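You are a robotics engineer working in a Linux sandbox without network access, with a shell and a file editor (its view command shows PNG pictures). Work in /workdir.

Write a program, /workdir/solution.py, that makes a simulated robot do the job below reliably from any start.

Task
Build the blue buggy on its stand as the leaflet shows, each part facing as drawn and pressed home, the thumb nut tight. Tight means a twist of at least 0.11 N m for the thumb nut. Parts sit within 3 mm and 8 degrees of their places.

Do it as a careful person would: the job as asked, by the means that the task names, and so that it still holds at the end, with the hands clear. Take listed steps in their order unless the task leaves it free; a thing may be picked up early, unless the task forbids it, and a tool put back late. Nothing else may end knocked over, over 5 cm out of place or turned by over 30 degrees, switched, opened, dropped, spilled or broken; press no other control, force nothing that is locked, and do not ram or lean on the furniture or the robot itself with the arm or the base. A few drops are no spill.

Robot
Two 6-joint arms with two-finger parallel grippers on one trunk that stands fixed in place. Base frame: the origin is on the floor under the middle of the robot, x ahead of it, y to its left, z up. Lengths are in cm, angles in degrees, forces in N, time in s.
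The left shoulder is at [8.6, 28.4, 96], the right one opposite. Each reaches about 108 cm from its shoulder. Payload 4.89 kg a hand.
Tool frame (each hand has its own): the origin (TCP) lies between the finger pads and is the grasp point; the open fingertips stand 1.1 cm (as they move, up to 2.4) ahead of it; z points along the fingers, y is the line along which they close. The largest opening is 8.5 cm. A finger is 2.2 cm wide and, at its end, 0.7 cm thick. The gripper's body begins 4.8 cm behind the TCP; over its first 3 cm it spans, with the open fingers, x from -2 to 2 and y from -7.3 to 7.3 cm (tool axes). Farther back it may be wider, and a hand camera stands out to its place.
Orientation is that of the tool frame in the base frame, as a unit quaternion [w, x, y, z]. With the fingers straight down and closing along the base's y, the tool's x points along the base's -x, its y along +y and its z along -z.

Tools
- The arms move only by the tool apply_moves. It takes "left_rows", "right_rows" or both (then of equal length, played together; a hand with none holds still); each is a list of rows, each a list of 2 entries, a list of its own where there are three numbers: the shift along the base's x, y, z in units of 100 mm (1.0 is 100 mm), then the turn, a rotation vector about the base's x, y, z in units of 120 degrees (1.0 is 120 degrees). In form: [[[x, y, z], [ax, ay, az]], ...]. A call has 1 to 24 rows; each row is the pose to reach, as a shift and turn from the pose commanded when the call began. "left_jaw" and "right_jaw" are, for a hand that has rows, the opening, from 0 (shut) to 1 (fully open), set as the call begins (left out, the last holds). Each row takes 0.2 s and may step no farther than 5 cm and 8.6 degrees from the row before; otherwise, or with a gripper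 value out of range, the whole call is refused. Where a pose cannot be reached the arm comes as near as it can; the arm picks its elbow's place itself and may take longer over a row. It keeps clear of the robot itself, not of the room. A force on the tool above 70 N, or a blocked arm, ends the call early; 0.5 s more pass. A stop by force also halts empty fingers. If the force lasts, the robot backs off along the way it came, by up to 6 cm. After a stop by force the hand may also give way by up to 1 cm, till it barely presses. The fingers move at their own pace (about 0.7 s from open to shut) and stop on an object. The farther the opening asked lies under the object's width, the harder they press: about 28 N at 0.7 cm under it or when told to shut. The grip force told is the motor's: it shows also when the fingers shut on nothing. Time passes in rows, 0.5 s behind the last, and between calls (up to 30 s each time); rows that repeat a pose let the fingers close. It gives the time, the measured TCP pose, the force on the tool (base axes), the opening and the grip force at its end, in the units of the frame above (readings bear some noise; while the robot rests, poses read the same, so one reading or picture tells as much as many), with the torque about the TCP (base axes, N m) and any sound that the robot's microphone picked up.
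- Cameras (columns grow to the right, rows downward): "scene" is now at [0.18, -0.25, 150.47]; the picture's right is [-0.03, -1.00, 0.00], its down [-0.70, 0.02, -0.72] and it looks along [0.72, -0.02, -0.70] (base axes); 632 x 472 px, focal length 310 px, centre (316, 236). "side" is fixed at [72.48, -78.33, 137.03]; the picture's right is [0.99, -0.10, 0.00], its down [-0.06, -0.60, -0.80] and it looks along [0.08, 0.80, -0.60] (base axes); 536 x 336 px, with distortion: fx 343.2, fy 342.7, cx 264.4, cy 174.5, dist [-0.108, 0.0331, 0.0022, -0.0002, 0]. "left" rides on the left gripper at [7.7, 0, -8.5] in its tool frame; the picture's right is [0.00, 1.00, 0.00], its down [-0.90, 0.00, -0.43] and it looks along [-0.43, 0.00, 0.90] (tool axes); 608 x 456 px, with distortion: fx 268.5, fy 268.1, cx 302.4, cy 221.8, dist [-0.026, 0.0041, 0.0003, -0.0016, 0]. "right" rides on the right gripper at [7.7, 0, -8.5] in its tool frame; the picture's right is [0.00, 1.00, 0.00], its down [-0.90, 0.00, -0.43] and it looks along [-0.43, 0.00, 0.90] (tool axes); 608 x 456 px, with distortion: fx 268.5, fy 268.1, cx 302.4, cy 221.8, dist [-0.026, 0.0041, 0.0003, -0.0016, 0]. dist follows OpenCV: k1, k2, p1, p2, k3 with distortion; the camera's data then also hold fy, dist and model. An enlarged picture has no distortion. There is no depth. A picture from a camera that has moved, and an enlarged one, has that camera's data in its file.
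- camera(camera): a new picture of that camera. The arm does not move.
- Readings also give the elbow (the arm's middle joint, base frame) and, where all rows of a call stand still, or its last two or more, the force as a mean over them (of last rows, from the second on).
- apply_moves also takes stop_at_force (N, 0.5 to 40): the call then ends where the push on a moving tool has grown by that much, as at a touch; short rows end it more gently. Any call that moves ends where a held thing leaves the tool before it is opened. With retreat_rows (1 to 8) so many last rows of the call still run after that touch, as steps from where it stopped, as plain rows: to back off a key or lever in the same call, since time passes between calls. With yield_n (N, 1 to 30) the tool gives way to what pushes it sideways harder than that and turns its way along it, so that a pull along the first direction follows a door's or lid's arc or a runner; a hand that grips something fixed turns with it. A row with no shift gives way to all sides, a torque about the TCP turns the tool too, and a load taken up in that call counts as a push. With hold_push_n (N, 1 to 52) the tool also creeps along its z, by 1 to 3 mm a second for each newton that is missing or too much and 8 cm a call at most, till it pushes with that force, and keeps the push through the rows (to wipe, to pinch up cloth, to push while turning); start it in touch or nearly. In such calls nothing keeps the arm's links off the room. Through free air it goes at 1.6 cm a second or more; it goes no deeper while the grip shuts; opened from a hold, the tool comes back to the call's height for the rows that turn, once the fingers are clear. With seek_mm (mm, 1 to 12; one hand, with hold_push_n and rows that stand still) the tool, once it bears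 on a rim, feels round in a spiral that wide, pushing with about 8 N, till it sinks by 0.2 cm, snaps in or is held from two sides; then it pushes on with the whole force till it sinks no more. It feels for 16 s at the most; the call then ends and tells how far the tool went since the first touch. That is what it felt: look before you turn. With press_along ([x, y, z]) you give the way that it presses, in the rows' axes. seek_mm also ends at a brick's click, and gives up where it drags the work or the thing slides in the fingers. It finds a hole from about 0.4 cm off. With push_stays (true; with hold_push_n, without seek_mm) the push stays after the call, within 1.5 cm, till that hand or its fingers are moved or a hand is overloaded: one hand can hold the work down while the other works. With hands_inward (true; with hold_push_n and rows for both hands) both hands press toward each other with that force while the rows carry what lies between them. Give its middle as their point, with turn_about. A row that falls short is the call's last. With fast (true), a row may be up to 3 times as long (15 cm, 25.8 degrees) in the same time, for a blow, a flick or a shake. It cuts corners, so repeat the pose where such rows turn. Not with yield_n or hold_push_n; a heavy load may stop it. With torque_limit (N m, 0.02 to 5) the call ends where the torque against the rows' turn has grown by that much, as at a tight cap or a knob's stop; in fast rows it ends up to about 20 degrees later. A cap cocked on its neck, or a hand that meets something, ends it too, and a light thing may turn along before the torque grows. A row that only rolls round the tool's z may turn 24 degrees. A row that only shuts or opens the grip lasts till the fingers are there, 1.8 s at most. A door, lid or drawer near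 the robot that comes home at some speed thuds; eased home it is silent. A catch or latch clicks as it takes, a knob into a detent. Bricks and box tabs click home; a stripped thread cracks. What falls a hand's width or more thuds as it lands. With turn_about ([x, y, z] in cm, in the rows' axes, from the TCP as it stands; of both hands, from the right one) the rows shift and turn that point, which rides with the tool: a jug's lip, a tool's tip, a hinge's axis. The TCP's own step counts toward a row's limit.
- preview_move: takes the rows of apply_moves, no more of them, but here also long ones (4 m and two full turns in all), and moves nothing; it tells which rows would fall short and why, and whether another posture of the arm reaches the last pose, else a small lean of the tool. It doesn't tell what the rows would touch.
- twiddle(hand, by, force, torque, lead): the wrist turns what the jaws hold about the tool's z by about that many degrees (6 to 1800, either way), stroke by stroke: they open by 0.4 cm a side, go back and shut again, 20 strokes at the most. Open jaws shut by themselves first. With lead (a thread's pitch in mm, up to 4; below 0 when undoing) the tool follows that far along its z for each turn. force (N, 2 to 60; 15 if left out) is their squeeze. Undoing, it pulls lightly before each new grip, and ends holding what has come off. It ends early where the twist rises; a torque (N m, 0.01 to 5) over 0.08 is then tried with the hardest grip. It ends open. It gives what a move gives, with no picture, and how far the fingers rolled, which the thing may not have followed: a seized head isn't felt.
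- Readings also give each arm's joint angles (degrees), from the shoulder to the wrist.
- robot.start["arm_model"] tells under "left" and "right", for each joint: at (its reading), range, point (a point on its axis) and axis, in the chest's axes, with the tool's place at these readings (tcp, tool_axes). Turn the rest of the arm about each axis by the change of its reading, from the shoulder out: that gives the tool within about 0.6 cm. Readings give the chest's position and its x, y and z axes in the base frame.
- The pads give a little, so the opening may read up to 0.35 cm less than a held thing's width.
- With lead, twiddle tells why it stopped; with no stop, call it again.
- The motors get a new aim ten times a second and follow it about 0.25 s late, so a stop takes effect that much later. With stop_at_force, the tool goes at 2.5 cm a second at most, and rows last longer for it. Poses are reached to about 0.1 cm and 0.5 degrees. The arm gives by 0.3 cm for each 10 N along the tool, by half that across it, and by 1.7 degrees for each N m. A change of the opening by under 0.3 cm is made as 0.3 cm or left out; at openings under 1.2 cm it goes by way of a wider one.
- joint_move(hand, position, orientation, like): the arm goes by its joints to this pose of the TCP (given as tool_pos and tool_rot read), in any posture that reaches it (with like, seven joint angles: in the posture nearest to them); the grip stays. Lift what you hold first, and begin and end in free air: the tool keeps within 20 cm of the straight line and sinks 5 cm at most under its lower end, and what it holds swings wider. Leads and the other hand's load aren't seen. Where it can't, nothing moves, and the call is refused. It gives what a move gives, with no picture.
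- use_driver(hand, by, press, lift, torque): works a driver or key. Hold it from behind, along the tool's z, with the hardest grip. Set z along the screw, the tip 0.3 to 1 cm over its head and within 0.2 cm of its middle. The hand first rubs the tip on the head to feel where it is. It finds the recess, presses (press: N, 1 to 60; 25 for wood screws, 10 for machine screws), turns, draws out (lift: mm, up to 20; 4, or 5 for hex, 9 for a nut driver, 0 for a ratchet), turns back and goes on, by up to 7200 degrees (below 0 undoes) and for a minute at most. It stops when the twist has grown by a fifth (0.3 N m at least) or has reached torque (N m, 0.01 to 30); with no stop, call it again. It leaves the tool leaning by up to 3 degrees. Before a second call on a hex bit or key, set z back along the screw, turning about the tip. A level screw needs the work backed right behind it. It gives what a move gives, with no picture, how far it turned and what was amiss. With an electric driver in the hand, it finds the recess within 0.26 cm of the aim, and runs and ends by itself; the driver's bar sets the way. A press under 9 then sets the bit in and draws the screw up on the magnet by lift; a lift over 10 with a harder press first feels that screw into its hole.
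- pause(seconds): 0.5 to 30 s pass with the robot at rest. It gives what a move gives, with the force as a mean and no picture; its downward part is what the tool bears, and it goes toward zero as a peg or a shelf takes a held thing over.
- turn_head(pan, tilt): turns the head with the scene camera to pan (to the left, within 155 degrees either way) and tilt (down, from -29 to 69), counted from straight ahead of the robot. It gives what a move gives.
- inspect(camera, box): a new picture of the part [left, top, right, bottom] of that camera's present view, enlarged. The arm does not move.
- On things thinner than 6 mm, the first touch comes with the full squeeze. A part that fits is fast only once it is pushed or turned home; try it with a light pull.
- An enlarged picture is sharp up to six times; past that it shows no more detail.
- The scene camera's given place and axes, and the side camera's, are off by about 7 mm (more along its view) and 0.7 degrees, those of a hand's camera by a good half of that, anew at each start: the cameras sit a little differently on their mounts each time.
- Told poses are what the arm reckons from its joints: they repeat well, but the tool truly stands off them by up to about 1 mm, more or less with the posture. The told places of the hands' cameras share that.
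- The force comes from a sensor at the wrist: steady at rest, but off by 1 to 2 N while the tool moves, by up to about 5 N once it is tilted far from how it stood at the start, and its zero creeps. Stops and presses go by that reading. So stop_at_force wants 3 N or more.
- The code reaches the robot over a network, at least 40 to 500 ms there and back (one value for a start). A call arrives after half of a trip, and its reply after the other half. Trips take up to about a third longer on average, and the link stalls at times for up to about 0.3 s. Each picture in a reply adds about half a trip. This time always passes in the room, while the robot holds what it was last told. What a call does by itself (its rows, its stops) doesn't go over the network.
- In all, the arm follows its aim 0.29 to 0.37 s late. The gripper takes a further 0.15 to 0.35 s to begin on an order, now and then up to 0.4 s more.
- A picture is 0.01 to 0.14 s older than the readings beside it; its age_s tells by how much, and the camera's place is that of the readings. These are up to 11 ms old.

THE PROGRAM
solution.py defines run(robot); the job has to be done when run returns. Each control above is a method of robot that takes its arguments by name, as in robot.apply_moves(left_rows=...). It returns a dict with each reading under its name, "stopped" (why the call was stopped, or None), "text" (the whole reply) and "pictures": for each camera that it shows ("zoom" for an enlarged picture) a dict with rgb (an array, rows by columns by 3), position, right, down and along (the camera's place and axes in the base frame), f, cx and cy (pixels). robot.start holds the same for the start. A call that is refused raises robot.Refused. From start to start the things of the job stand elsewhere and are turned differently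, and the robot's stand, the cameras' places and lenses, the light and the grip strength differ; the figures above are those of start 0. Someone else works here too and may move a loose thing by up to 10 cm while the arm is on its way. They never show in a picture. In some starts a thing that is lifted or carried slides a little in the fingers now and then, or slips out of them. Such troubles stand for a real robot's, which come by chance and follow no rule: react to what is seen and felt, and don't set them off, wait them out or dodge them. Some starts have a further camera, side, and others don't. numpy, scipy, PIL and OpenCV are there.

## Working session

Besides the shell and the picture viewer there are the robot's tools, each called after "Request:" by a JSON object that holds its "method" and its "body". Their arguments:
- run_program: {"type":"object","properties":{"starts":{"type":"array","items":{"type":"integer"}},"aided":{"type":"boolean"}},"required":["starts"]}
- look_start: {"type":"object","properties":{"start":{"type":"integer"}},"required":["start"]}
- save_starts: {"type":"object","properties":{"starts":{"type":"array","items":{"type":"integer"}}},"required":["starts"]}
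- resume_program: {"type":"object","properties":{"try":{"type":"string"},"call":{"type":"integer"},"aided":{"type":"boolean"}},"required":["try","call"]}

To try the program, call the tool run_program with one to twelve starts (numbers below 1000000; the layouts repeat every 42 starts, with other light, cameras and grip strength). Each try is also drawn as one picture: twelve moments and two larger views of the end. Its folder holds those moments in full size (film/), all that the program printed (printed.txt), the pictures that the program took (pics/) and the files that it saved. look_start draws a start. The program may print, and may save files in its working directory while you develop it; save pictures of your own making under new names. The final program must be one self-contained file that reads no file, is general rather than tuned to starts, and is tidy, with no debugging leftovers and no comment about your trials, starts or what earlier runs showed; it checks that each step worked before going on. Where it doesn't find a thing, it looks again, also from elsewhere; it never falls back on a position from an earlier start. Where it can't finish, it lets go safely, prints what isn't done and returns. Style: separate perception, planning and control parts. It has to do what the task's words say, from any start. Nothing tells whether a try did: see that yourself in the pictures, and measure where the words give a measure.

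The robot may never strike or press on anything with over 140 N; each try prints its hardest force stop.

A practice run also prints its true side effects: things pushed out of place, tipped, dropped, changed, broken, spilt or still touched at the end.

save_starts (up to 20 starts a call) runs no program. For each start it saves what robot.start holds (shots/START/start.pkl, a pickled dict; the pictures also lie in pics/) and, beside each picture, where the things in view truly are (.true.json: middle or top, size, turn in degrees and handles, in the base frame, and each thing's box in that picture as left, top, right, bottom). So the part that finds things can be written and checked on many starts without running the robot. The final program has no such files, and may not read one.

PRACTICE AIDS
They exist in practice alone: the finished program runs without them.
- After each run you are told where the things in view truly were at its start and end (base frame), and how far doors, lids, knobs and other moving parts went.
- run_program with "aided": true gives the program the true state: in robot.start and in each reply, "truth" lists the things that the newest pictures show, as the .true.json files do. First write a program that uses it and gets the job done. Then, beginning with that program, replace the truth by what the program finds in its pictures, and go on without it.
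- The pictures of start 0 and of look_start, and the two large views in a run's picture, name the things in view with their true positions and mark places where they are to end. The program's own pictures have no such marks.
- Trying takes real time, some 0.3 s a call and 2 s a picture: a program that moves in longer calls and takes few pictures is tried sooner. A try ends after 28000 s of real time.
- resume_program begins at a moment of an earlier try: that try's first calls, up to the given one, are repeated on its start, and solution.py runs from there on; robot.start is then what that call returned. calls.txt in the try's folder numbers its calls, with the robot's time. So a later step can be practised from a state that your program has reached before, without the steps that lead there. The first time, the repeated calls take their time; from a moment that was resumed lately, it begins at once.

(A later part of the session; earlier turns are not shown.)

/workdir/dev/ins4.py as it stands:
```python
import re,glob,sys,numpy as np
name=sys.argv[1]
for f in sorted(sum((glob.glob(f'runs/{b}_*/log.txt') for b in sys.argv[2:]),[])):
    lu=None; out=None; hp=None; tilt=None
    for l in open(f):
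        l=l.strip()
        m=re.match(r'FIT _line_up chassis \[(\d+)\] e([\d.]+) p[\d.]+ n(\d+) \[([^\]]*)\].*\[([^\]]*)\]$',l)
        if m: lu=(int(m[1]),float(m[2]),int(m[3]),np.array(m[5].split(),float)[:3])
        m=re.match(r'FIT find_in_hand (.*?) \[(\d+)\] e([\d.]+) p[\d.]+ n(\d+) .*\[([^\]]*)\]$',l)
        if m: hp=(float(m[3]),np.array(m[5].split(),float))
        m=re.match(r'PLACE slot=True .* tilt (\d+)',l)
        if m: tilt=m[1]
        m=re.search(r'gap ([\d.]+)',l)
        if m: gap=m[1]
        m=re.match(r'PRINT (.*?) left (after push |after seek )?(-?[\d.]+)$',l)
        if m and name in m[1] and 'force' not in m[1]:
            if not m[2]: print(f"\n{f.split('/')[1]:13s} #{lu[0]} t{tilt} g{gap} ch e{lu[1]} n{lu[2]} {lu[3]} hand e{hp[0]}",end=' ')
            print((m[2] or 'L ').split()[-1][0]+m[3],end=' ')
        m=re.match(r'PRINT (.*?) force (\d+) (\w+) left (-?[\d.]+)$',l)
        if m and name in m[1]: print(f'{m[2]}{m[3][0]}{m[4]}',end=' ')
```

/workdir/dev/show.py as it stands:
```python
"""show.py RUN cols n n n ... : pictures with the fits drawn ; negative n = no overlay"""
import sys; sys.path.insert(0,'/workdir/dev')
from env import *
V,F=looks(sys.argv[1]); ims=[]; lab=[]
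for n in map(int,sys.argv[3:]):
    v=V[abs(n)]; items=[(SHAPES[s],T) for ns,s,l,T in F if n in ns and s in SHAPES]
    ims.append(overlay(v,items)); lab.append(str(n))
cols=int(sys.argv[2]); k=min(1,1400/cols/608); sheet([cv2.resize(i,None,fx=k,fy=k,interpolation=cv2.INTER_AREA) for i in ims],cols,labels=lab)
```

```bash
cd /workdir && cat src/24_world.py src/50_scout.py
```

```text
@dataclass(eq=False)
class Thing:
    """Something on the table, and its pose if that is known.

    A part is fast once it has snapped in or is tight, and fitted once it has been checked.
    It's unread while its mark hasn't been seen. It keeps a record of which way up it has been
    laid down, of the widths of holds that have failed, and of the ways that pushes didn't go.
    """
    shape: Shape
    pose: np.ndarray = None
    slot: Slot = None
    doubtful: bool = False
    unread: bool = False
    fast: bool = False
    fitted: bool = False
    laid: tuple = ()
    missed_widths: tuple = ()
    blocked_ways: tuple = ()

    @property
    def kind(self):
        return self.slot.kind

    @property
    def middle(self):
        return apply(self.pose, self.shape.middle)

    @property
    def half_turns(self):
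        """Its pose, and the one that only a mark tells from it."""
        return self.pose @ pose(rot=turn(Z, [0, 180]))


class World:
    """What is believed about the table and the things on it."""

    USUAL_TABLE_HEIGHT = 74.0

    def __init__(self):
        self.chassis, self.stand = Thing(CHASSIS), Thing(STAND)
        self.cards = {side: Thing(shape) for side, shape in CARDS.items()}
        self.parts = [Thing(slot.kind.shape, slot=slot) for slot in SLOTS]
        self.level = self.USUAL_TABLE_HEIGHT
        self.edge = None
        self.bare_places = np.zeros((0, 2))

    def things(self, *but):
        """The shapes and poses of all that has been found."""
        return [(thing.shape, thing.pose)
                for thing in (self.chassis, self.stand, *self.cards.values(), *self.parts)
                if thing.pose is not None and thing not in but]

    def goal(self, part):
        return self.chassis.pose @ part.slot.place

    def way_in(self, part):
        return self.chassis.pose[:3, :3] @ part.slot.way

    def set_up(self, chassis):
        """Takes the chassis, level on its stand, as the measure of the table's height."""
        self.chassis.pose = self.stand.pose = chassis
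        self.level = chassis[2, 3] - STAND_HEIGHT

    def move_chassis(self, where):
        """Moves the buggy and its stand over the table."""
        where = levelled(shifted(where, Z * (self.chassis.pose - where)[2, 3]))
        change = where @ inverse(self.chassis.pose)
        for thing in (self.chassis, self.stand, *(part for part in self.parts if part.fitted)):
            thing.pose = change @ thing.pose

    def floor_under(self, point):
        """The height of the table, card or chassis plate at a place."""
        if np.all(abs(apply(inverse(self.chassis.pose), point)[:2]) < (10, 5)):
            return self.level + STAND_HEIGHT
        on_card = any(np.all(abs(apply(inverse(card.pose), point)[:2]) < (11.5, 10))
                      for card in self.cards.values() if card.pose is not None)
        return self.level + CARD_THICKNESS * on_card

    def floors_near(self, point):
        """The heights at which a thing near a place may rest."""
        floors = [self.floor_under(point + 2 * shift) - self.level for shift in (X, Y, -X, -Y)]
        lowest, highest = min(*floors, CARD_THICKNESS), min(3.2 * max(floors) + 0.4, STAND_HEIGHT + 4.5)
        return self.level + np.arange(lowest, highest, 0.3)

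    def resting_places(self):
        """Points on the bare table and on the cards."""
        on_card = grid(np.arange(-8, 9), np.arange(-7, 8), [CARD_THICKNESS])
        return np.concatenate([np.insert(self.bare_places, 2, self.level, axis=1),
                               *(apply(card.pose, on_card) for card in self.cards.values())])

    def within_work_area(self, points):
        across = points[..., :2] - self.chassis.pose[:2, 3]
        return (points[..., 0] > self.edge) & (across[..., 0] < 30) & (abs(across[..., 1]) < 56)


def blobs(strength, width, count):
    """The pixels where a map, blurred to this width, peaks highest."""
    smooth = cv2.GaussianBlur(strength, (0, 0), width)
    peaks = np.argwhere((smooth == ndimage.maximum_filter(smooth, int(3 * width))) & (smooth > 0.04))
    return peaks[np.argsort(-smooth[tuple(peaks.T)])[:count], ::-1]


def unexplained(view, paint, things):
    """The chance of a paint at each pixel, save where known things show that paint."""
    chance = paint_chances(view, cv2.GaussianBlur(view.rgb, (0, 0), 0.8))[..., PAINTS.index(paint)]
    chance = np.ascontiguousarray(chance)
    for shape, where in [*things, *view.blockers]:
        for solid in shape.solids:
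            if paint == solid.paint or paint == 'white' and solid.paint == 'silver':
                corners = apply(where, solid.corners)
                hull = cv2.convexHull(view.project(corners).clip(-4000, 4000).astype(np.int32))
                border = 2 * (solid.rounding + 0.15) * view.scale(corners.mean(0))
                cv2.fillConvexPoly(chance, hull, 0)
                cv2.polylines(chance, [hull], True, 0, int(np.clip(border, 1, 60)))
    return chance


def spot_chassis(view, level):
    """Places in a wide picture where a blue plate may lie."""
    places = grid(np.arange(45, 115, 1.0), np.arange(-60, 60, 1.0), [level + STAND_HEIGHT])
    pixels = view.project(places).reshape(70, 120, 2)
    blue = paint_chances(view, view.sample(pixels))[..., PAINTS.index('blue')]
    plate = cv2.blur(blue, (9, 17)) - cv2.blur(blue, (21, 31))
    return [places[row * 120 + column] for column, row in blobs(plate, 2, 4)]


def find_chassis(view, near, reach):
    """The best fit of the bare chassis with the top of its plate near a point."""
    floors = near[2] - 0.3 + np.linspace(-0.7, 0.7, 7) * min(reach, 3)
    best = finder(CHASSIS).lying([view], near + Z * CHASSIS.middle[2], reach,
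                                 turn(Z, np.arange(-12, 13, 2)), floors, 4)
    for shares in ((-0.04, -0.02, 0, 0.02, 0.04), (-0.01, 0, 0.01)):
        starts = [shifted(levelled(best.pose), share * (best.pose[:3, 3] - view.eye))
                  for share in shares]
        best = max(best, *(judge([view], CHASSIS, start, 0.3) for start in starts),
                   key=lambda fit: fit.edges)
    return best


def sight_chassis(views, near):
    """The views in which the bare chassis is clearly made out, each with its own fit."""
    fits = [find_chassis(view, near, 3) for view in views]
    near = max(fits, key=lambda fit: fit.edges).pose[:3, 3]
    fits = [fit if fit.edges > 0.65 else find_chassis(view, near, 0.8)
            for view, fit in zip(views, fits)]
    return [(view, fit) for view, fit in zip(views, fits) if fit.edges > 0.55]


def track_chassis(views, world, reach):
    """The fit of the chassis, with the parts on it, within reach of where it's believed to be."""
    believed = world.chassis.pose

    def fit(where):
        change = where @ inverse(believed)
        others = [(part.shape, change @ part.pose if part.fitted else part.pose)
                  for part in world.parts if part.pose is not None]
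        return judge(views, CHASSIS, where, 0.3, belief(where, 0.5, 1), others, 1200)

    best = fit(believed)
    if best.edges < 0.55:
        rotations = turn(Z, np.arange(-3 * reach, 3 * reach + 1, 2)) @ believed[:3, :3]
        found = finder(CHASSIS).lying(views, world.chassis.middle, reach, rotations,
                                      believed[2, 3] + np.array([-0.3, 0.1]), 4)
        best = max(best, fit(best.pose), fit(found.pose), key=lambda f: f.evidence)
    return best


def calibrate(sightings, chassis):
    """Solves for the cameras' errors and the chassis' pose, from its fits in many views."""
    cameras = list({view.camera: None for view, _ in sightings})
    floor = np.diag([0.03 ** 2] * 3 + [0.002 ** 2] * 3)
    rows = [(view, inverse(view.pose) @ fit.pose, np.linalg.inv(np.linalg.cholesky(
        np.linalg.inv(fit.information + 1e-3 * np.eye(6)) + floor))) for view, fit in sightings]

    def misfits(twists):
        where, *errors = twists.reshape(-1, 6)
        out = [(errors / np.array([0.5] * 3 + [0.009] * 3)).ravel()]
        for view, local, weight in rows:
            seen = view.told @ twisted(np.eye(4), errors[cameras.index(view.camera)]) @ local
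            out.append(weight @ twist_between(twisted(chassis, where), seen))
        return np.concatenate(out)

    solved = least_squares(misfits, np.zeros(6 + 6 * len(cameras)), loss='soft_l1', f_scale=2)
    where, *errors = solved.x.reshape(-1, 6)
    for camera, error in zip(cameras, errors):
        camera.error = twisted(np.eye(4), error)
    return twisted(chassis, where)


def find_table_edge(view, world):
    """The x of the table's front edge: the first line across the picture before the stand."""
    x, y = world.chassis.pose[:2, 3]
    xs, ys = np.arange(x - 13, x - 23, -0.1), np.arange(y - 16, y + 16, 0.5)
    pixels = view.project(grid(ys, xs, [world.level])[:, [1, 0, 2]])
    colours = np.log(view.sample(pixels.reshape(len(ys), -1, 2)) + 10)
    steps = norm(np.median(ndimage.gaussian_filter1d(colours, 1.5, axis=1, order=1), axis=0))
    return xs[np.argmax(steps > 0.3 * steps.max())]


def find_bare_places(views, world):
    """Places near the front edge around which the pictures show nothing but table."""
    xs, ys = world.edge + np.arange(0.6, 22, 0.25), world.chassis.pose[1, 3] + np.arange(-50, 50, 0.25)
    places, bare = grid(xs, ys, [world.level]), np.zeros((len(xs), len(ys)), bool)
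    for view in views:
        colours = view.sample(view.project(places).reshape(*bare.shape, 2))
        features = colour_features(cv2.blur(colours, (3, 3)) / view.camera.white)
        plain = (norm(features[..., :2]) < 0.05) & (features[..., 2] > -0.7)
        bare |= plain & view.shows(places).reshape(bare.shape)
    roomy = ndimage.distance_transform_edt(np.pad(bare, 1))[1:-1, 1:-1] * 0.25 > 3
    return places.reshape(*bare.shape, 3)[::4, ::4, :2][roomy[::4, ::4]]


def find_card(view, side, world):
    """The best fit of the parts card that lies to one side of the chassis."""
    shape, near = CARDS[side], world.chassis.pose[:3, 3] + SIDES[side] * 21 * Y
    others = world.things(world.cards[side], *world.parts)
    return finder(shape).lying([view], np.r_[near[:2], world.level + shape.middle[2]], 9,
                               turn(Z, np.arange(-24, 25, 2)), [world.level], 3, others)


def fit_card(views, card, world):
    """Refines a card's pose; it lies flat on the table."""
    flat = levelled(shifted(card.pose, Z * (world.level - card.pose[2, 3])))
    return judge(views, card.shape, flat, 0.3, belief(flat, (1, 1, 0.02), (0.05, 0.05, 3)),
                 world.things(card))


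def overlaps(shape, where, things):
    """Whether a fair share of the shape would lie inside other things."""
    points = apply(where, 0.8 * shape.skin_points[:80] + 0.2 * shape.middle)
    return any((other.depths(apply(inverse(there), points)).max(1) > 0.05).mean() > 0.15
               for other, there in things
               if norm(apply(there, other.middle) - where[:3, 3]) < other.radius + shape.radius)


def find_loose(views, part, world):
    """Fits of a part at the places where its key paint shows and no known thing explains it."""
    others, shape, fits = world.things(part), part.shape, []
    rotations = np.concatenate([any_rotation()[::2], spins(part.kind.rests, 10)])
    for view in views:
        scale = view.scale(view.on_level(view.size / 2, world.level))
        chance = unexplained(view, part.kind.key_paint, others)
        places = view.on_level(grid(*map(np.arange, chance.shape))[:, ::-1], world.level + 1)
        chance *= world.within_work_area(places).reshape(chance.shape)
        labels, _ = ndimage.label(chance > 0.5)
        vast = np.bincount(labels.ravel()) > 12 * (shape.radius * scale) ** 2
        chance[ndimage.binary_dilation(vast[labels] & (labels > 0), iterations=4)] = 0
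        for pixel in blobs(chance, 0.3 * shape.radius * scale, 3):
            floor = world.floor_under(view.on_level(pixel, world.level + STAND_HEIGHT + 1))
            if floor < world.level + STAND_HEIGHT:
                floor = world.floor_under(view.on_level(pixel, world.level + 1))
            fits.append(finder(shape).lying([view], view.on_level(pixel, floor + 1),
                                            0.6 + 0.4 * shape.radius, rotations, [floor], 6, others))
    distinct = []
    for fit in sorted(fits, key=lambda fit: -fit.score):
        if fit.score > 0.6 and not overlaps(shape, fit.pose, others) and \
                all(apart(fit.pose, other.pose)[0] > 2.5 for other in distinct):
            distinct.append(fit)
    return distinct


def find_near(views, part, world):
    """The best fit of a part, in any posture, near where it's believed to be."""
    others, floors = world.things(part), world.floors_near(part.middle)
    believed = judge_lying(views, part.shape, part.pose, 0.3, floors[0], others)
    searched = finder(part.shape).lying(views, part.middle, 1.8, any_rotation(), floors, 14, others)
    return searched if searched.score > believed.score + 0.03 else believed


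def mark_strength(view, mark, where, others):
    """From 1 where a part at this pose shows its mark to -1 where it lacks it; 0 if hidden."""
    spots = apply(where, mark.spots)
    seen = view.shows(spots, others)
    if seen.mean() < 0.4 or unit(view.eye - spots.mean(0)) @ where[:3, :3] @ mark.facing < 0.25:
        return 0.0
    colours = colour_features(view.sample(view.project(spots[None, seen]))[0] / view.camera.white)
    if not mark.spoked:
        return min(np.mean(colours @ turn(Z, PAINT_COLOURS['orange'][0]) @ X) / 0.1 - 1, 1)
    bright, half = colours[:, 2], len(spots) // 12
    ripple = bright[half:-half] - (bright[2 * half:] + bright[:-2 * half]) / 2
    return min(abs(ripple).mean() / 0.065 - 1, 1)


def read_mark(views, part, world):
    """Gives a marked part the half turn that it may need; tells whether the pictures show which."""
    if part.kind.mark is None:
        return True
    kept, turned = (sum(mark_strength(view, part.kind.mark, where, world.things(part))
                        for view in views) for where in part.half_turns)
    if turned > kept + 0.4:
        part.pose = part.half_turns[1]
    return abs(kept - turned) > 0.4


def find_in_hand(view, part, tool, grip, others):
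    """The fit of a held part, which the pads keep square to them but may let sink and turn."""
    def fit(where, degrees):
        prior = belief(where, (0.12, 0.1, 0.12), (1.2, degrees, 1.2), tool[:3, :3])
        return judge([view], part.shape, where, 0.2, prior, others)

    pads, held = tool @ pose(1.5 * Z), tool @ grip
    rivals = [fit(shifted(held, -sunk * way_out(tool)), 2) for sunk in np.arange(0.2, 1.5, 0.2)]
    rivals += [fit(pads @ pose(rot=turn(Y, degrees)) @ inverse(pads) @ held, 6)
               for degrees in (-40, -25, -12, 12, 25, 40)]
    kept, slid = fit(held, 1.2), max(rivals, key=lambda f: f.evidence)
    return slid if slid.evidence > kept.evidence + 0.05 else kept


def misfit(part, chassis, where):
    """How far a part stands short of its place, how far aside, and by what angle it's turned."""
    place = part.slot.place
    local = part.kind.nearest_twin(inverse(chassis) @ where, place)
    offset = apply(place, part.shape.middle) - apply(local, part.shape.middle)
    return offset @ part.slot.way, norm(np.cross(offset, part.slot.way)), apart(local, place)[1]


# ======================================================================================
# The job
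# ======================================================================================

class Scout:
    """Takes the cameras round to find the chassis, the cards and the parts."""

    HEAD_ANGLES = ((0, 42), (20, 42), (-20, 42), (0, 55), (0, 30))
    CALIBRATION_OUTLOOKS = ((100, 15), (30, 35), (10, 0), (-50, 20))

    def __init__(self, link, world, arms):
        self.world, self.arms, self.head = world, arms, Head(link)

    def survey(self):
        world = self.world
        self.arms.park_both()
        front, fit = self._spot_chassis()
        world.set_up(levelled(fit.pose))
        world.edge = find_table_edge(front, world)
        sightings = [(front, fit)]
        for hand in self.arms.hands.values():
            sightings += self._calibration_round(hand)
        world.set_up(levelled(calibrate(sightings, world.chassis.pose)))
        world.edge = find_table_edge(front, world)
        overview = self._overlook()
        world.bare_places = find_bare_places(overview, world)
        for side, view in zip(SIDES, overview[:2]):
            overview += self._find_card(side, view)
        for side in reversed(SIDES):
            parts = [part for part in world.parts if part.slot.side == side]
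            for part in sorted(parts, key=lambda p: (p.slot.holder is None, -p.shape.radius)):
                with suppress(Lost):
                    self.locate(part, overview)
        right, left = (part for part in world.parts if part.kind is LAMP)
        if right.pose is not None and left.pose is not None and right.middle[1] > left.middle[1]:
            right.pose, left.pose = left.pose, right.pose

    def _spot_chassis(self):
        for angles in self.HEAD_ANGLES:
            wide = self.head.face(*angles)
            ahead = np.array([80, 0, self.world.level])
            learn_white([self.head.look(ahead, 30)])
            for near in spot_chassis(wide, self.world.level):
                view = self.head.look(near - 2 * Z, 22)
                fit = find_chassis(view, near, 4)
                if fit.good:
                    return view, fit
        raise Setback("the chassis isn't to be seen")

    def _calibration_round(self, hand):
        """Fits of the chassis in views from several sides."""
        target, views = apply(self.world.chassis.pose, -X), []
        for heading, lean in self.CALIBRATION_OUTLOOKS:
            tool = sighting_poses(hand.mount, target, 28, outlook(-SIDES[hand.side] * heading, lean))
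            if np.isfinite(hand.arm.strain(hand.arm.solve(tool[None]))[0]):
                self.arms.travel(hand, tool, FULL_OPENING)
                views.append(hand.look(target, 11))
        learn_white(views)
        sightings = sight_chassis(views, self.world.chassis.pose[:3, 3])
        if len(sightings) < 2:
            raise Setback(f"the {hand.side} camera doesn't make out the chassis")
        return sightings

    def _overlook(self):
        """The scene camera's views of the table to the right and to the left of the stand."""
        self.arms.park_both()
        middle = self.world.chassis.pose[:3, 3] - 3 * Z
        return [self.head.look(middle + 23 * sign * Y, 27) for sign in SIDES.values()]

    def _find_card(self, side, overview):
        """Finds a card and the holders on it; gives the hand camera's views of it."""
        world, card = self.world, self.world.cards[side]
        card.pose = find_card(overview, side, world).pose
        views = self.look_round(self.arms.hands[side], card, 2, 34, 17)
        fit = fit_card(views, card, world)
        if not fit.good:
            fit = max((find_card(view, side, world) for view in views), key=lambda f: f.score)
            card.pose = fit.pose
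            fit = fit_card(views, card, world)
        card.pose = fit.pose
        for part in world.parts:
            if part.slot.side == side and part.slot.holder is not None:
                part.pose = card.pose @ part.slot.holder
        return views

    def nearest_hand(self, point):
        """The hand on that side of the robot; near the middle, the one that is already out."""
        return max(self.arms.hands.values(), key=lambda hand: SIDES[hand.side] * point[1] +
                   24 * (apart(hand.pose, hand.parking)[0] > 1))

    def look_round(self, hand, thing, count, distance, half, earlier=()):
        """Pictures of a thing from several sides."""
        lookouts = Lookouts(hand.arm, hand.mount, Relief(self.world), thing,
                            self.world.things(thing), distance)
        if not len(lookouts.tools):
            raise Setback(f"the {hand.side} camera can't be brought there")
        views = list(earlier)
        for _ in range(count):
            tool = lookouts.best(hand.pose, [view.eye for view in views])
            self.arms.travel(hand, tool, FULL_OPENING)
            views.append(hand.look(thing.middle, half))
        return views

    def look_closely(self, part):
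        """Measures a part's pose, if it lies about where it's believed to."""
        hand, half = self.nearest_hand(part.middle), max(part.shape.radius + 2, 4.5)
        views, part.unread = [], False
        for count in (2, 1):
            views = self.look_round(hand, part, count, 23, half, views)
            fit = find_near(views, part, self.world)
            part.pose = fit.pose
            part.unread = not read_mark(views, part, self.world)
            if fit.score < 0.75 or fit.good and not part.unread:
                break
        if not fit.good or overlaps(part.shape, fit.pose, self.world.things(part)):
            part.pose = None
        return part.pose is not None

    def _sweep(self, side):
        """A hand camera's views of the table and the chassis on its side."""
        hand, views = self.arms.hands[side], []
        for x, y, heading in ((-8, 8, 60), (8, 8, 60), (12, 26, 20), (-8, 30, 0)):
            target = apply(self.world.chassis.pose, (x, SIDES[side] * y, -3))
            tool = sighting_poses(hand.mount, target, 33, outlook(-SIDES[side] * heading, 5))
            if np.isfinite(hand.arm.strain(hand.arm.solve(tool[None]))[0]):
                self.arms.travel(hand, tool, FULL_OPENING)
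                views.append(hand.look(target, 18))
        return views

    def _look_about(self, where):
        """Wide views of the place where a part was last known to be."""
        spot = Thing(NUT.shape, where)
        return self.look_round(self.nearest_hand(spot.middle), spot, 2, 33, 16)

    def locate(self, part, overview=()):
        """Finds a loose part: where it's believed to be, else wherever its like shows."""
        last, side, tried = part.pose, part.slot.side, []
        if last is not None and self.look_closely(part):
            return
        other = next(s for s in SIDES if s != side)
        for take_views in (lambda: overview, lambda: () if last is None else self._look_about(last),
                           self._overlook, partial(self._sweep, side), partial(self._sweep, other)):
            fits = find_loose(take_views(), part, self.world)
            fits.sort(key=lambda fit: -fit.score - 0.5 * (
                SIDES[side] * (fit.pose[1, 3] - self.world.chassis.pose[1, 3]) > 0))
            for fit in [f for f in fits if all(apart(f.pose, t)[0] > 1.5 for t in tried)][:3]:
                tried.append(fit.pose)
                part.pose = fit.pose
                if self.look_closely(part):
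                    return
        raise Lost(f"the {part.slot.name} isn't to be found")

    def locate_chassis(self):
        chassis = self.world.chassis
        for hand in self.arms.hands.values():
            fit = track_chassis(self.look_round(hand, chassis, 2, 32, 18), self.world, 11)
            if fit.edges > 0.45:
                self.world.move_chassis(fit.pose)
                chassis.doubtful = False
                return
        raise Lost("the chassis isn't to be found")

    def inspect(self, part):
        """Measures how a part that has been put into its slot sits there."""
        world = self.world
        views = self.look_round(self.nearest_hand(part.middle), part, 2, 23, part.shape.radius + 4)
        chassis = track_chassis(views, world, 2.5)
        if chassis.edges < 0.45:
            world.chassis.doubtful = True
            raise Setback("the chassis isn't where it was")
        goal = chassis.pose @ part.slot.place
        distance, degrees = apart(goal, world.goal(part))
        if distance > 0.25 or degrees > 1.5:
            world.move_chassis(chassis.pose)
        fit = max((judge(views, part.shape, start, 0.3, belief(start, 0.5, 8), world.things(part))
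                   for start in (part.pose, part.kind.nearest_twin(goal, part.pose))),
                  key=lambda fit: fit.evidence)
        if not fit.confirmed:
            raise Setback("it doesn't show in its place")
        part.pose = fit.pose
        read_mark(views, part, world)
        return misfit(part, chassis.pose, part.pose)
```

```bash
cd /workdir && cat dev/lg.sh dev/ev.sh && dev/ev.sh 026_start194 560 660 170 | head -70
```

```text
#!/bin/bash
# lg.sh run from to : compact log between two call numbers
awk -v a=$2 -v b=$3 '/^#/{n=substr($1,2)+0} n>=a&&n<=b' /workdir/runs/$1/log.txt | sed -E "s/(left|right) joints allow a turn about the tool's z of: \[[^]]*\]( \| )?//; s/apply_moves //; s/'//g; s/_rows//; s/STOPPED (.{0,110}).*\| /STOP /; s/the force on the tool changed by as much as was asked.*/force/" | cut -c1-${4:-330}
#!/bin/bash
# ev.sh run from to [width]: only events
/workdir/dev/lg.sh $1 $2 $3 ${4:-190} | grep -E "FIT|PRINT|PICK|PLACE|STOP|heard|jaw: 0.0|==|seek|twiddle" | grep -v "None inspect"
#561 1190.0 {left: 8, stop_at_force: 4} -> [75.8, 4.95, 83.49] F[1.9, -0.8, 0.5] gap 4.49 STOPPED stopped in row 7 (left hand): force
PRINT distance sensor left 0.53
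#562 1191.9 {left: 7, stop_at_force: 8} -> [75.81, 4.94, 83.44] F[1.8, -0.5, 1.0] gap 4.49 STOPPED stopped in row 7 (left hand): force
PRINT distance sensor left after push 0.48
#563 1209.3 {left: 2, hold_push_n: 8, press_along: [-0.0, -0.0, -1.0], seek_mm: 2} -> [75.64, 5.08, 83.1] F[1.9, -5.4, 7.1] gap 4.49  the left tool went since the first t
PRINT distance sensor left after seek 0.14
#564 1213.8 {stop_at_force: 12, left: 24} -> [75.67, 5.07, 82.94] F[2.0, -0.2, 2.5] gap 4.49 STOPPED stopped in row 20 (left hand): force
PRINT distance sensor force 12 True left -0.02
   FIT track_chassis chassis [568, 571] e0.75 p0.66 n470 [83.27  4.99 80.54] up [0. 0. 1.] [-0.01  0.06  0.01  0.07 -0.02 -0.47]
   FIT _check sensor [568, 571] e0.73 p0.62 n762 [74.31  5.07 80.4 ] up [-0.  0.  1.] [ 0.03 -0.02  0.04 -0.04  0.41 -0.09]
   FIT _check sensor [568, 571] e0.73 p0.62 n762 [74.31  5.07 80.4 ] up [-0.  0.  1.] [-0.01  0.02 -0.01  0.08  0.19  0.47]
   MISFIT distance sensor [-0.01  0.02  0.52] [-0.01  0.02 -0.01  0.08  0.19  0.48]
===== install right lamp from call 571 real 1931
   PICK right lamp right cost 26.0 hold 6.5 w 2.87 open 4.4 tilt 15 at [-0.2  -2.17 -0.22]
   FIT pick lamp [574] e0.72 p0.53 n330 [ 75.27 -10.45  75.27] up [ 0.   -0.98  0.19] [ 0.03  0.01 -0.   -0.06 -0.1   0.06]
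#577 1236.0 {right: 1, right_jaw: 0.0} -> [75.26, -10.12, 77.69] F[-0.9, -0.2, 5.8] gap 2.16  
PRINT right lamp: the fingers shut on something of another width
== locate right lamp
   FIT find_near lamp [581, 584] e0.75 p0.56 n586 [ 75.05 -10.52  75.38] up [ 0.   -0.98  0.19] [-0.22 -0.05  0.11 -0.01 -0.15  2.32]
   PICK right lamp right cost 28.0 hold 6.5 w 2.87 open 4.4 tilt 15 at [-0.2  -2.17 -0.22]
   FIT pick lamp [586] e0.79 p0.58 n259 [ 75.07 -10.52  75.35] up [-0.   -0.98  0.19] [ 0.02  0.   -0.03  0.28  0.    0.04]
#589 1254.6 {right: 1, right_jaw: 0.0} -> [75.03, -10.24, 77.73] F[-1.2, 0.3, 4.8] gap 2.11  
PRINT right lamp: the fingers shut on something of another width
== locate right lamp
   FIT find_near lamp [593, 596] e0.71 p0.55 n641 [ 74.83 -10.6   75.32] up [ 0.   -0.98  0.19] [-0.25 -0.05 -0.03 -0.32 -0.04  1.91]
   PICK right lamp right cost 30.0 hold 6.5 w 2.87 open 4.4 tilt 7 at [ 0.32 -2.15 -0.23]
   FIT pick lamp [598] e0.75 p0.35 n332 [ 74.84 -10.62  75.31] up [ 0.01 -0.98  0.19] [ 0.01 -0.03 -0.01 -0.13 -0.09  0.31]
#601 1273.8 {right: 1, right_jaw: 0.0} -> [74.86, -10.89, 77.64] F[-0.6, 0.0, 4.8] gap 2.16  
PRINT right lamp: the fingers shut on something of another width
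== locate right lamp
   FIT find_near lamp [605, 608] e0.76 p0.55 n585 [ 74.67 -10.63  75.3 ] up [ 0.   -0.98  0.19] [-0.16 -0.01 -0.01  0.13  0.12 -0.07]
   PICK right lamp right cost 31.1 hold 3.5 w 1.73 open 2.3 tilt 49 at [ 0.04 -2.2  -1.31]
   FIT pick lamp [610] e0.79 p0.40 n271 [ 74.64 -10.64  75.23] up [ 0.   -0.98  0.2 ] [-0.04 -0.01 -0.07  0.17 -0.11  0.12]
#613 1292.9 {right: 1, right_jaw: 0.0} -> [73.5, -10.77, 77.24] F[0.2, -0.8, -3.2] gap 1.72  
   FIT find_in_hand lamp [615] e0.79 p0.30 n234 [ 74.56 -10.64  78.73] up [ 0.   -0.98  0.19] [ 0.01 -0.02  0.06  0.07  0.06  0.03]
   PLACE slot=False [ 77.34 -13.6   75.38] up [ 0. -1.  0.] tilt 38
   FIT find_in_hand lamp [617] e0.79 p0.23 n235 [ 77.04 -13.1   77.39] up [-0.   -1.    0.01] [ 0.    0.   -0.    0.02 -0.09 -0.  ]
#619 1303.0 {right: 7, stop_at_force: 3} -> [76.68, -12.51, 77.58] F[-1.4, -1.0, 0.4] gap 1.72 STOPPED stopped in row 7 (right hand): force
== locate right lamp
   FIT find_near lamp [623, 626] e0.73 p0.55 n581 [ 76.95 -12.99  75.24] up [-0.01 -0.98  0.18] [-0.05  0.13 -0.07 -8.97 -6.16  0.16]
   PICK right lamp right cost 8.4 hold 1.1 w 1.73 open 3.2 tilt 57 at [ 0.04 -1.37  1.75]
   FIT pick lamp [629] e0.84 p0.79 n222 [ 76.99 -13.07  75.22] up [-0.01 -0.98  0.18] [ 0.04 -0.07 -0.02 -0.24  0.   -0.19]
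#632 1324.4 {right: 1, right_jaw: 0.0} -> [78.03, -14.87, 76.99] F[-1.9, 2.8, -0.2] gap 1.76  
   FIT find_in_hand lamp [634] e0.76 p0.56 n202 [ 76.92 -13.06  78.8 ] up [-0.01 -0.98  0.19] [-0.07  0.04  0.02 -0.01 -0.14  0.24]
   PLACE slot=True [74.69  1.12 80.93] up [-0. -0.  1.] tilt 22
   FIT find_in_hand lamp [639] e0.72 p0.02 n202 [74.7   1.01 82.18] up [-0. -0.  1.] [-0.01  0.   -0.    0.05 -0.04  0.07]
   FIT find_in_hand lamp [640] e0.72 p0.03 n202 [74.7   1.01 82.19] up [-0.  0.  1.] [-0.   -0.   -0.    0.04  0.01  0.13]
   FIT _line_up chassis [640] e0.73 p0.65 n135 [83.29  4.97 80.56] up [-0. -0.  1.] [ 0.01  0.04  0.03 -0.02  0.02 -0.06]
#642 1340.5 {right: 10, stop_at_force: 4} -> [74.73, -0.2, 83.42] F[0.0, 0.9, 0.7] gap 1.76 STOPPED stopped in row 8 (right hand): force
PRINT right lamp left 0.64
#643 1342.4 {right: 7, stop_at_force: 8} -> [74.7, -0.22, 83.22] F[0.4, 0.3, -0.3] gap 1.76 STOPPED stopped in row 7 (right hand): force
PRINT right lamp left after push 0.44
#644 1346.3 {stop_at_force: 12, right: 24} -> [74.74, -0.23, 83.1] F[0.1, 0.6, 1.9] gap 1.72 STOPPED stopped in row 17 (right hand): force
PRINT right lamp force 12 False left 0.32
#645 1351.1 {stop_at_force: 16, right: 24} -> [74.78, -0.21, 82.72] F[0.0, 1.0, 3.2] gap 1.72 STOPPED stopped in row 21 (right hand): force
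PRINT right lamp force 16 True left -0.06
   FIT track_chassis chassis [649, 652] e0.68 p0.72 n239 [83.3   4.95 80.61] up [-0. -0.  1.] [ 0.02  0.02  0.08 -0.06  0.08  0.28]
   FIT _check lamp [649, 652] e0.78 p0.65 n440 [74.76  1.08 80.38] up [ 0.   -0.01  1.  ] [-0.06 -0.05  0.1  -0.52  0.22  0.6 ]
   FIT _check lamp [649, 652] e0.78 p0.65 n440 [74.76  1.08 80.38] up [ 0.   -0.01  1.  ] [-0.   -0.02 -0.02 -0.31 -0.18  0.18]
   MISFIT right lamp [-0.02  0.02  0.4 ] [-0.   -0.02 -0.02 -0.31 -0.18  0.18]
===== install left lamp from call 652 real 2157
   PICK left lamp left cost 21.7 hold 1.6 w 1.73 open 3.2 tilt 19 at [0.04 2.2  0.32]
   FIT pick lamp [655] e0.81 p0.34 n274 [97.19 35.32 74.65] up [-0.    0.98  0.2 ] [ 0.03  0.    0.01 -0.03  0.12 -0.11]
#658 1375.0 {left: 1, left_jaw: 0.0} -> [97.29, 35.8, 77.02] F[-0.5, 1.0, 0.5] gap 1.72  
   FIT find_in_hand lamp [660] e0.71 p0.08 n241 [97.22 35.33 78.18] up [-0.    0.98  0.19] [ 0.01  0.02  0.04 -0.16  0.17 -0.35]
   PLACE slot=False [84.81 39.33 74.78] up [0.   0.98 0.19] tilt 19
```

```bash
cd /workdir && python3 dev/pk.py lamp 026 | tail -30; python3 dev/ins4.py lamp 026 | cut -c1-200 | tail -30
```

```text
((-1, -1, 0), '2.85') 1 {'ok': 1}
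       ('026', '6.3', '9', 'ok', 'r38') 1
((-1, 0, 0), '1.60') 6 {'ok': 5, "sn't show where it was": 1}
((0, -1, 0), '1.73') 22 {'ok': 22}
((0, -1, 0), '2.87') 4 {'ok': 1, 'thing of another width': 3}
       ('026', '6.7', '8', 'ok', 'r7') 1
       ('026', '6.5', '15', 'er width', None) 2
       ('026', '6.5', '7', 'er width', None) 1
((0, 0, 1), '1.73') 14 {'ok': 13, 'shifted in the fingers': 1}
((0, 1, 0), '1.73') 4 {'shifted in the fingers': 1, 'ok': 3}
((1, 0, 0), '1.60') 1 {'ok': 1}
026_start143  #166 t0 g2.0 ch e0.73 n622 [ 0.11 -0.08  0.02] hand e0.86 L0.01 10T-0.01 
026_start143  #477 t52 g1.72 ch e0.77 n183 [ 0.12 -0.03 -0.03] hand e0.8 L0.68 p0.55 12F0.40 16T0.02 
026_start143  #525 t0 g1.72 ch e0.8 n93 [ 0.08 -0.06 -0.03] hand e0.76 L0.67 p0.50 12F0.25 16T-0.00 
026_start151  #192 t0 g2.01 ch e0.76 n633 [-0.01 -0.04 -0.02] hand e0.85 L0.04 10T-0.00 
026_start151  #561 t53 g1.71 ch e0.77 n181 [ 0.03  0.02 -0.03] hand e0.81 L0.62 p0.46 12T0.15 12T-0.05 
026_start151  #643 t0 g1.71 ch e0.79 n112 [ 0.02 -0.01  0.01] hand e0.82 L0.61 p0.45 12F0.34 16T-0.04 
026_start169  #175 t0 g2.01 ch e0.77 n605 [0.02 0.01 0.01] hand e0.8 L0.01 10T-0.01 
026_start169  #625 t0 g1.72 ch e0.75 n110 [ 0.17  0.05 -0.04] hand e0.71 L0.67 p0.48 12F0.39 16T-0.02 
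026_start169  #701 t0 g1.72 ch e0.68 n91 [0.16 0.   0.01] hand e0.66 L0.76 p0.76 s0.23 12T-0.05 
026_start172  #169 t0 g1.99 ch e0.77 n616 [ 0.01  0.07 -0.04] hand e0.84 L0.03 10T-0.02 
026_start172  #495 t53 g1.71 ch e0.7 n83 [ 0.08 -0.06 -0.02] hand e0.8 L0.68 p0.52 12T0.18 12T-0.00 
026_start172  #564 t0 g1.71 ch e0.8 n95 [ 0.03 -0.06 -0.02] hand e0.68 L0.60 p0.43 12F0.32 16T-0.03 
026_start175  #174 t0 g2.0 ch e0.79 n597 [ 0.02  0.07 -0.02] hand e0.84 L0.02 10T0.00 
026_start175  #568 t0 g1.72 ch e0.74 n113 [ 0.11 -0.01  0.  ] hand e0.77 L0.67 p0.51 12F0.30 16T0.01 
026_start175  #636 t0 g1.72 ch e0.73 n99 [ 0.08 -0.03 -0.01] hand e0.79 L0.68 p0.48 12F0.24 16T0.00 
026_start178  #161 t0 g1.99 ch e0.72 n623 [ 0.09 -0.05  0.04] hand e0.78 L0.01 10T0.00 
026_start178  #562 t23 g1.73 ch e0.77 n138 [-0.01  0.06  0.01] hand e0.77 L0.63 p0.40 12F0.10 16T-0.09 
026_start178  #612 t0 g1.73 ch e0.75 n100 [ 0.01  0.01 -0.01] hand e0.74 L0.67 p0.50 12T0.14 12T0.02 
026_start183  #192 t0 g2.0 ch e0.74 n617 [-0.04  0.03 -0.  ] hand e0.81 L0.02 10T0.01 
026_start183  #540 t30 g1.73 ch e0.75 n154 [ 0.11 -0.11 -0.07] hand e0.75 L0.80 p0.58 12T-0.00 
026_start183  #609 t0 g1.73 ch e0.78 n97 [-0.01 -0.04 -0.01] hand e0.77 L0.77 p0.47 12F0.36 16T-0.06 
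026_start189  #164 t0 g2.01 ch e0.68 n618 [-0.04 -0.02 -0.02] hand e0.83 L0.03 10T0.02 
026_start189  #522 t53 g1.73 ch e0.68 n71 [ 0.06 -0.1  -0.03] hand e0.81 L0.68 p0.47 12T0.13 12T-0.01 
026_start189  #575 t0 g1.73 ch e0.73 n101 [-0.06 -0.04 -0.02] hand e0.76 L0.70 p0.53 12T0.21 12T0.04 
026_start191  #178 t0 g1.99 ch e0.75 n617 [ 0.08 -0.01  0.02] hand e0.87 L-0.01 10T-0.03 
026_start191  #504 t30 g1.73 ch e0.6 n44 [ 0.11 -0.08  0.01] hand e0.84 L0.81 p0.58 12T0.22 12T0.06 
026_start191  #574 t0 g1.73 ch e0.65 n91 [-0.06 -0.1  -0.04] hand e0.7 L0.77 p0.64 s0.16 12T0.14 12T0.13 
026_start194  #161 t0 g2.0 ch e0.71 n600 [0.01 0.02 0.03] hand e0.79 L-0.01 10T-0.03 
026_start194  #640 t22 g1.76 ch e0.73 n135 [0.01 0.04 0.03] hand e0.72 L0.64 p0.44 12F0.32 16T-0.06 
026_start194  #685 t30 g1.72 ch e0.83 n128 [ 0.03  0.03 -0.01] hand e0.8 L0.69 p0.50 12F0.21 16T-0.01 
```

```bash
cd /workdir && dev/ev.sh 026_start175 228 275 170 | head -40; echo ------; dev/ev.sh 026_start189 315 345 170 | head -30
```

```text
   FIT track_chassis chassis [230, 233] e0.68 p0.63 n709 [78.25 -0.11 80.52] up [-0.  0.  1.] [-0.04 -0.05  0.03  0.01  0.08  0.37]
   FIT _check nut [230, 233] e0.42 p0.68 n388 [82.22 -0.31 82.69] up [-0.03 -0.02  1.  ] [ 0.02 -0.2  -0.23 -1.62 -0.23  0.23]
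   FIT _check nut [230, 233] e0.80 p0.74 n388 [82.15 -0.09 82.38] up [-0.01 -0.    1.  ] [-0.   -0.   -0.03 -0.62 -0.09  0.72]
   MISFIT thumb nut [-0.03  0.01  0.63] [-0.   -0.   -0.03 -0.62 -0.09 -0.  ]
===== install right wheel from call 233 real 951
   PICK right wheel right cost 2.5 hold 0.7 w 5.60 open 7.1 tilt 15 at [ 0.   -0.68  1.36]
   FIT pick wheel [235] e0.60 p0.88 n400 [ 85.94 -15.6   77.3 ] up [-0.   -0.01  1.  ] [-0.02 -0.03  0.01 -0.77  0.02  0.08]
#238 632.8 {right: 1, right_jaw: 0.0} -> [85.96, -16.3, 78.67] F[0.2, 0.7, 0.5] gap 5.56  
   FIT find_in_hand wheel [240] e0.61 p0.74 n390 [ 85.96 -15.59  80.76] up [ 0.   -0.01  1.  ] [-0.02  0.09 -0.    0.08  0.   -0.03]
   PLACE slot=True [83.29 -6.3  79.74] up [0. 0. 1.] tilt 15
   FIT find_in_hand wheel [242] e0.63 p0.59 n390 [83.32 -8.37 79.71] up [-0.    0.01  1.  ] [-0.    0.01  0.02  0.14 -0.   -0.01]
#243 645.9 {left: 14, left_jaw: 0.0} -> [82.14, 10.75, 82.44] F[-1.2, -0.7, -0.1] gap 0.0  
   FIT find_in_hand wheel [246] e0.31 p0.56 n391 [83.3  -8.1  79.65] up [0. 0. 1.] [-0.01  0.24 -0.07 -0.33 -0.01  0.05]
PRINT right wheel: it doesnt show in the fingers
#250 659.4 {right: 1, right_jaw: 0.0} -> [83.34, -9.1, 81.1] F[0.2, 0.3, -0.1] gap 5.56  
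#254 667.6 {right: 18, stop_at_force: 3} -> [86.01, -16.26, 78.94] F[-0.3, 0.6, 1.3] gap 5.56 STOPPED stopped in row 18 (right hand): force
== locate right wheel
   FIT find_near wheel [259, 262] e0.33 p0.72 n695 [ 85.67 -18.01  76.6 ] up [ 0.13  0.98 -0.13] [-0.32 -2.51 -0.98 94.74 36.9  42.44]
   FIT find_near wheel [259, 262, 264] e0.65 p0.80 n1053 [ 85.89 -18.46  76.04] up [ 0.12  0.99 -0.1 ] [ 0.22 -0.45 -0.56 -1.73 -1.33  1.6 ]
   PICK right wheel right cost 14.4 hold 0.4 w 5.60 open 7.1 tilt 36 at [0.   1.27 0.84]
   FIT pick wheel [266] e0.59 p0.51 n400 [ 85.89 -18.48  76.07] up [0.   0.99 0.15] [-0.   -0.01  0.03 -0.11  0.01 -0.02]
#269 702.0 {right: 1, right_jaw: 0.0} -> [85.87, -17.83, 77.45] F[-0.9, 1.3, -0.3] gap 5.6  
   FIT find_in_hand wheel [271] e0.58 p0.48 n383 [ 85.83 -18.48  79.6 ] up [0.   0.99 0.15] [ 0.04 -0.03  0.04  0.04  0.1   0.01]
   PLACE slot=False [ 72.94 -19.05  77.33] up [0. 0. 1.] tilt 45
------
   FIT track_chassis chassis [315, 318] e0.73 p0.77 n833 [78.35 -0.02 80.62] up [ 0. -0.  1.] [ 0.04  0.01  0.02 -0.2  -0.23 -0.03]
   FIT _check shield [315, 318] e0.72 p0.66 n781 [74.64  0.02 81.05] up [ 0.01 -0.    1.  ] [-0.01 -0.07 -0.04 -0.19 -0.85  0.17]
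   FIT _check shield [315, 318] e0.72 p0.66 n781 [74.64  0.02 81.05] up [ 0.01 -0.    1.  ] [-0.01  0.02  0.    0.05 -0.34  0.11]
   MISFIT driver shield [0.   0.02 0.37] [-0.01  0.02  0.    0.05 -0.35  0.11]
===== install battery pack from call 318 real 1260
   PICK battery pack right cost 28.7 hold 0.8 w 2.78 open 4.3 tilt 15 at [ 2.4  -0.64  0.  ]
   FIT pick pack [320] e0.16 p0.04 n308 [ 86.88 -20.2   75.6 ] up [ 1. -0. -0.] [-0.01  0.03 -0.   -0.18 -0.09 -0.54]
PRINT battery pack: it doesnt show where it was
== locate battery pack
   FIT find_near pack [322, 325] e0.50 p0.69 n573 [ 84.75 -21.2   75.64] up [-1.    0.    0.01] [ -2.14  -0.95   0.03 176.71  30.63   0.02]
   PICK battery pack right cost 18.3 hold 2.0 w 5.60 open 6.2 tilt 59 at [-1.25  0.    2.16]
   FIT pick pack [329] e0.54 p0.68 n313 [ 84.63 -21.29  75.6 ] up [-1.    0.01  0.02] [-0.12 -0.09 -0.04 -0.48 -0.58 -0.14]
#331 834.2 {right: 7, stop_at_force: 5} -> [84.94, -23.38, 78.36] F[0.9, -1.4, 2.1] gap 6.26 STOPPED stopped in row 6 (right hand): force
PRINT battery pack: the fingers met something on their way down
== locate battery pack
   FIT find_near pack [334, 337] e0.73 p0.85 n737 [ 84.07 -21.28  75.59] up [ 1. -0. -0.] [  -0.56   -0.01   -0.02 -176.74  -28.21   -0.86]
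   PICK battery pack right cost 23.9 hold 1.7 w 5.60 open 7.1 tilt 23 at [1.82 0.   1.08]
   FIT pick pack [340] e0.75 p0.85 n359 [ 84.04 -21.24  75.6 ] up [1. 0. 0.] [-0.03  0.04  0.02  0.21 -0.09 -0.1 ]
#343 858.1 {right: 1, right_jaw: 0.0} -> [83.92, -20.21, 77.44] F[1.3, 0.2, 0.3] gap 5.61  
   FIT find_in_hand pack [345] e0.78 p0.85 n316 [ 84.01 -21.22  79.1 ] up [ 1. -0.  0.] [ 0.06  0.01 -0.02  0.12 -0.07  0.08]
   PLACE slot=False [ 75.02 -18.06  76.04] up [0. 0. 1.] tilt 67
```

```bash
cd /workdir && dev/lg.sh 026_start175 241 250 200; python3 dev/show.py 026_start175 2 242 246
```

```text
#241 640.5 {right: 3} -> [83.35, -9.1, 81.09] F[-0.1, 0.2, -0.3] gap 5.56  
#242 None inspect {camera: right, box: [189, 194, 404, 355]}  
   FIT find_in_hand wheel [242] e0.63 p0.59 n390 [83.32 -8.37 79.71] up [-0.    0.01  1.  ] [-0.    0.01  0.02  0.14 -0.   -0.01]
#243 645.9 {left: 14, left_jaw: 0.0} -> [82.14, 10.75, 82.44] F[-1.2, -0.7, -0.1] gap 0.0  
#244 646.8 {left: 1} -> [83.36, 9.22, 81.42] F[-1.5, -0.2, 0.1] gap 0.0  
#245 650.9 {left: 17, stop_at_force: 3} -> [83.42, 7.7, 81.46] F[-0.5, 2.1, 0.4] gap 0.0  
#246 None inspect {camera: right, box: [133, 103, 458, 347]}  
   FIT find_in_hand wheel [246] e0.31 p0.56 n391 [83.3  -8.1  79.65] up [0. 0. 1.] [-0.01  0.24 -0.07 -0.33 -0.01  0.05]
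PRINT right wheel: it doesnt show in the fingers
#247 653.8 {left: 3} -> [83.48, 9.61, 81.46] F[-1.3, -0.9, 0.3] gap 0.0  
#248 657.6 {left: 14, left_jaw: 1.0} -> [53.07, 45.69, 105.13] F[0.5, -0.3, 0.2] gap 8.52  
#249 658.5 {left: 1} -> [52.0, 46.9, 105.96] F[0.2, -0.2, 0.6] gap 8.52  
#250 659.4 {right: 1, right_jaw: 0.0} -> [83.34, -9.1, 81.1] F[0.2, 0.3, -0.1] gap 5.56  
```

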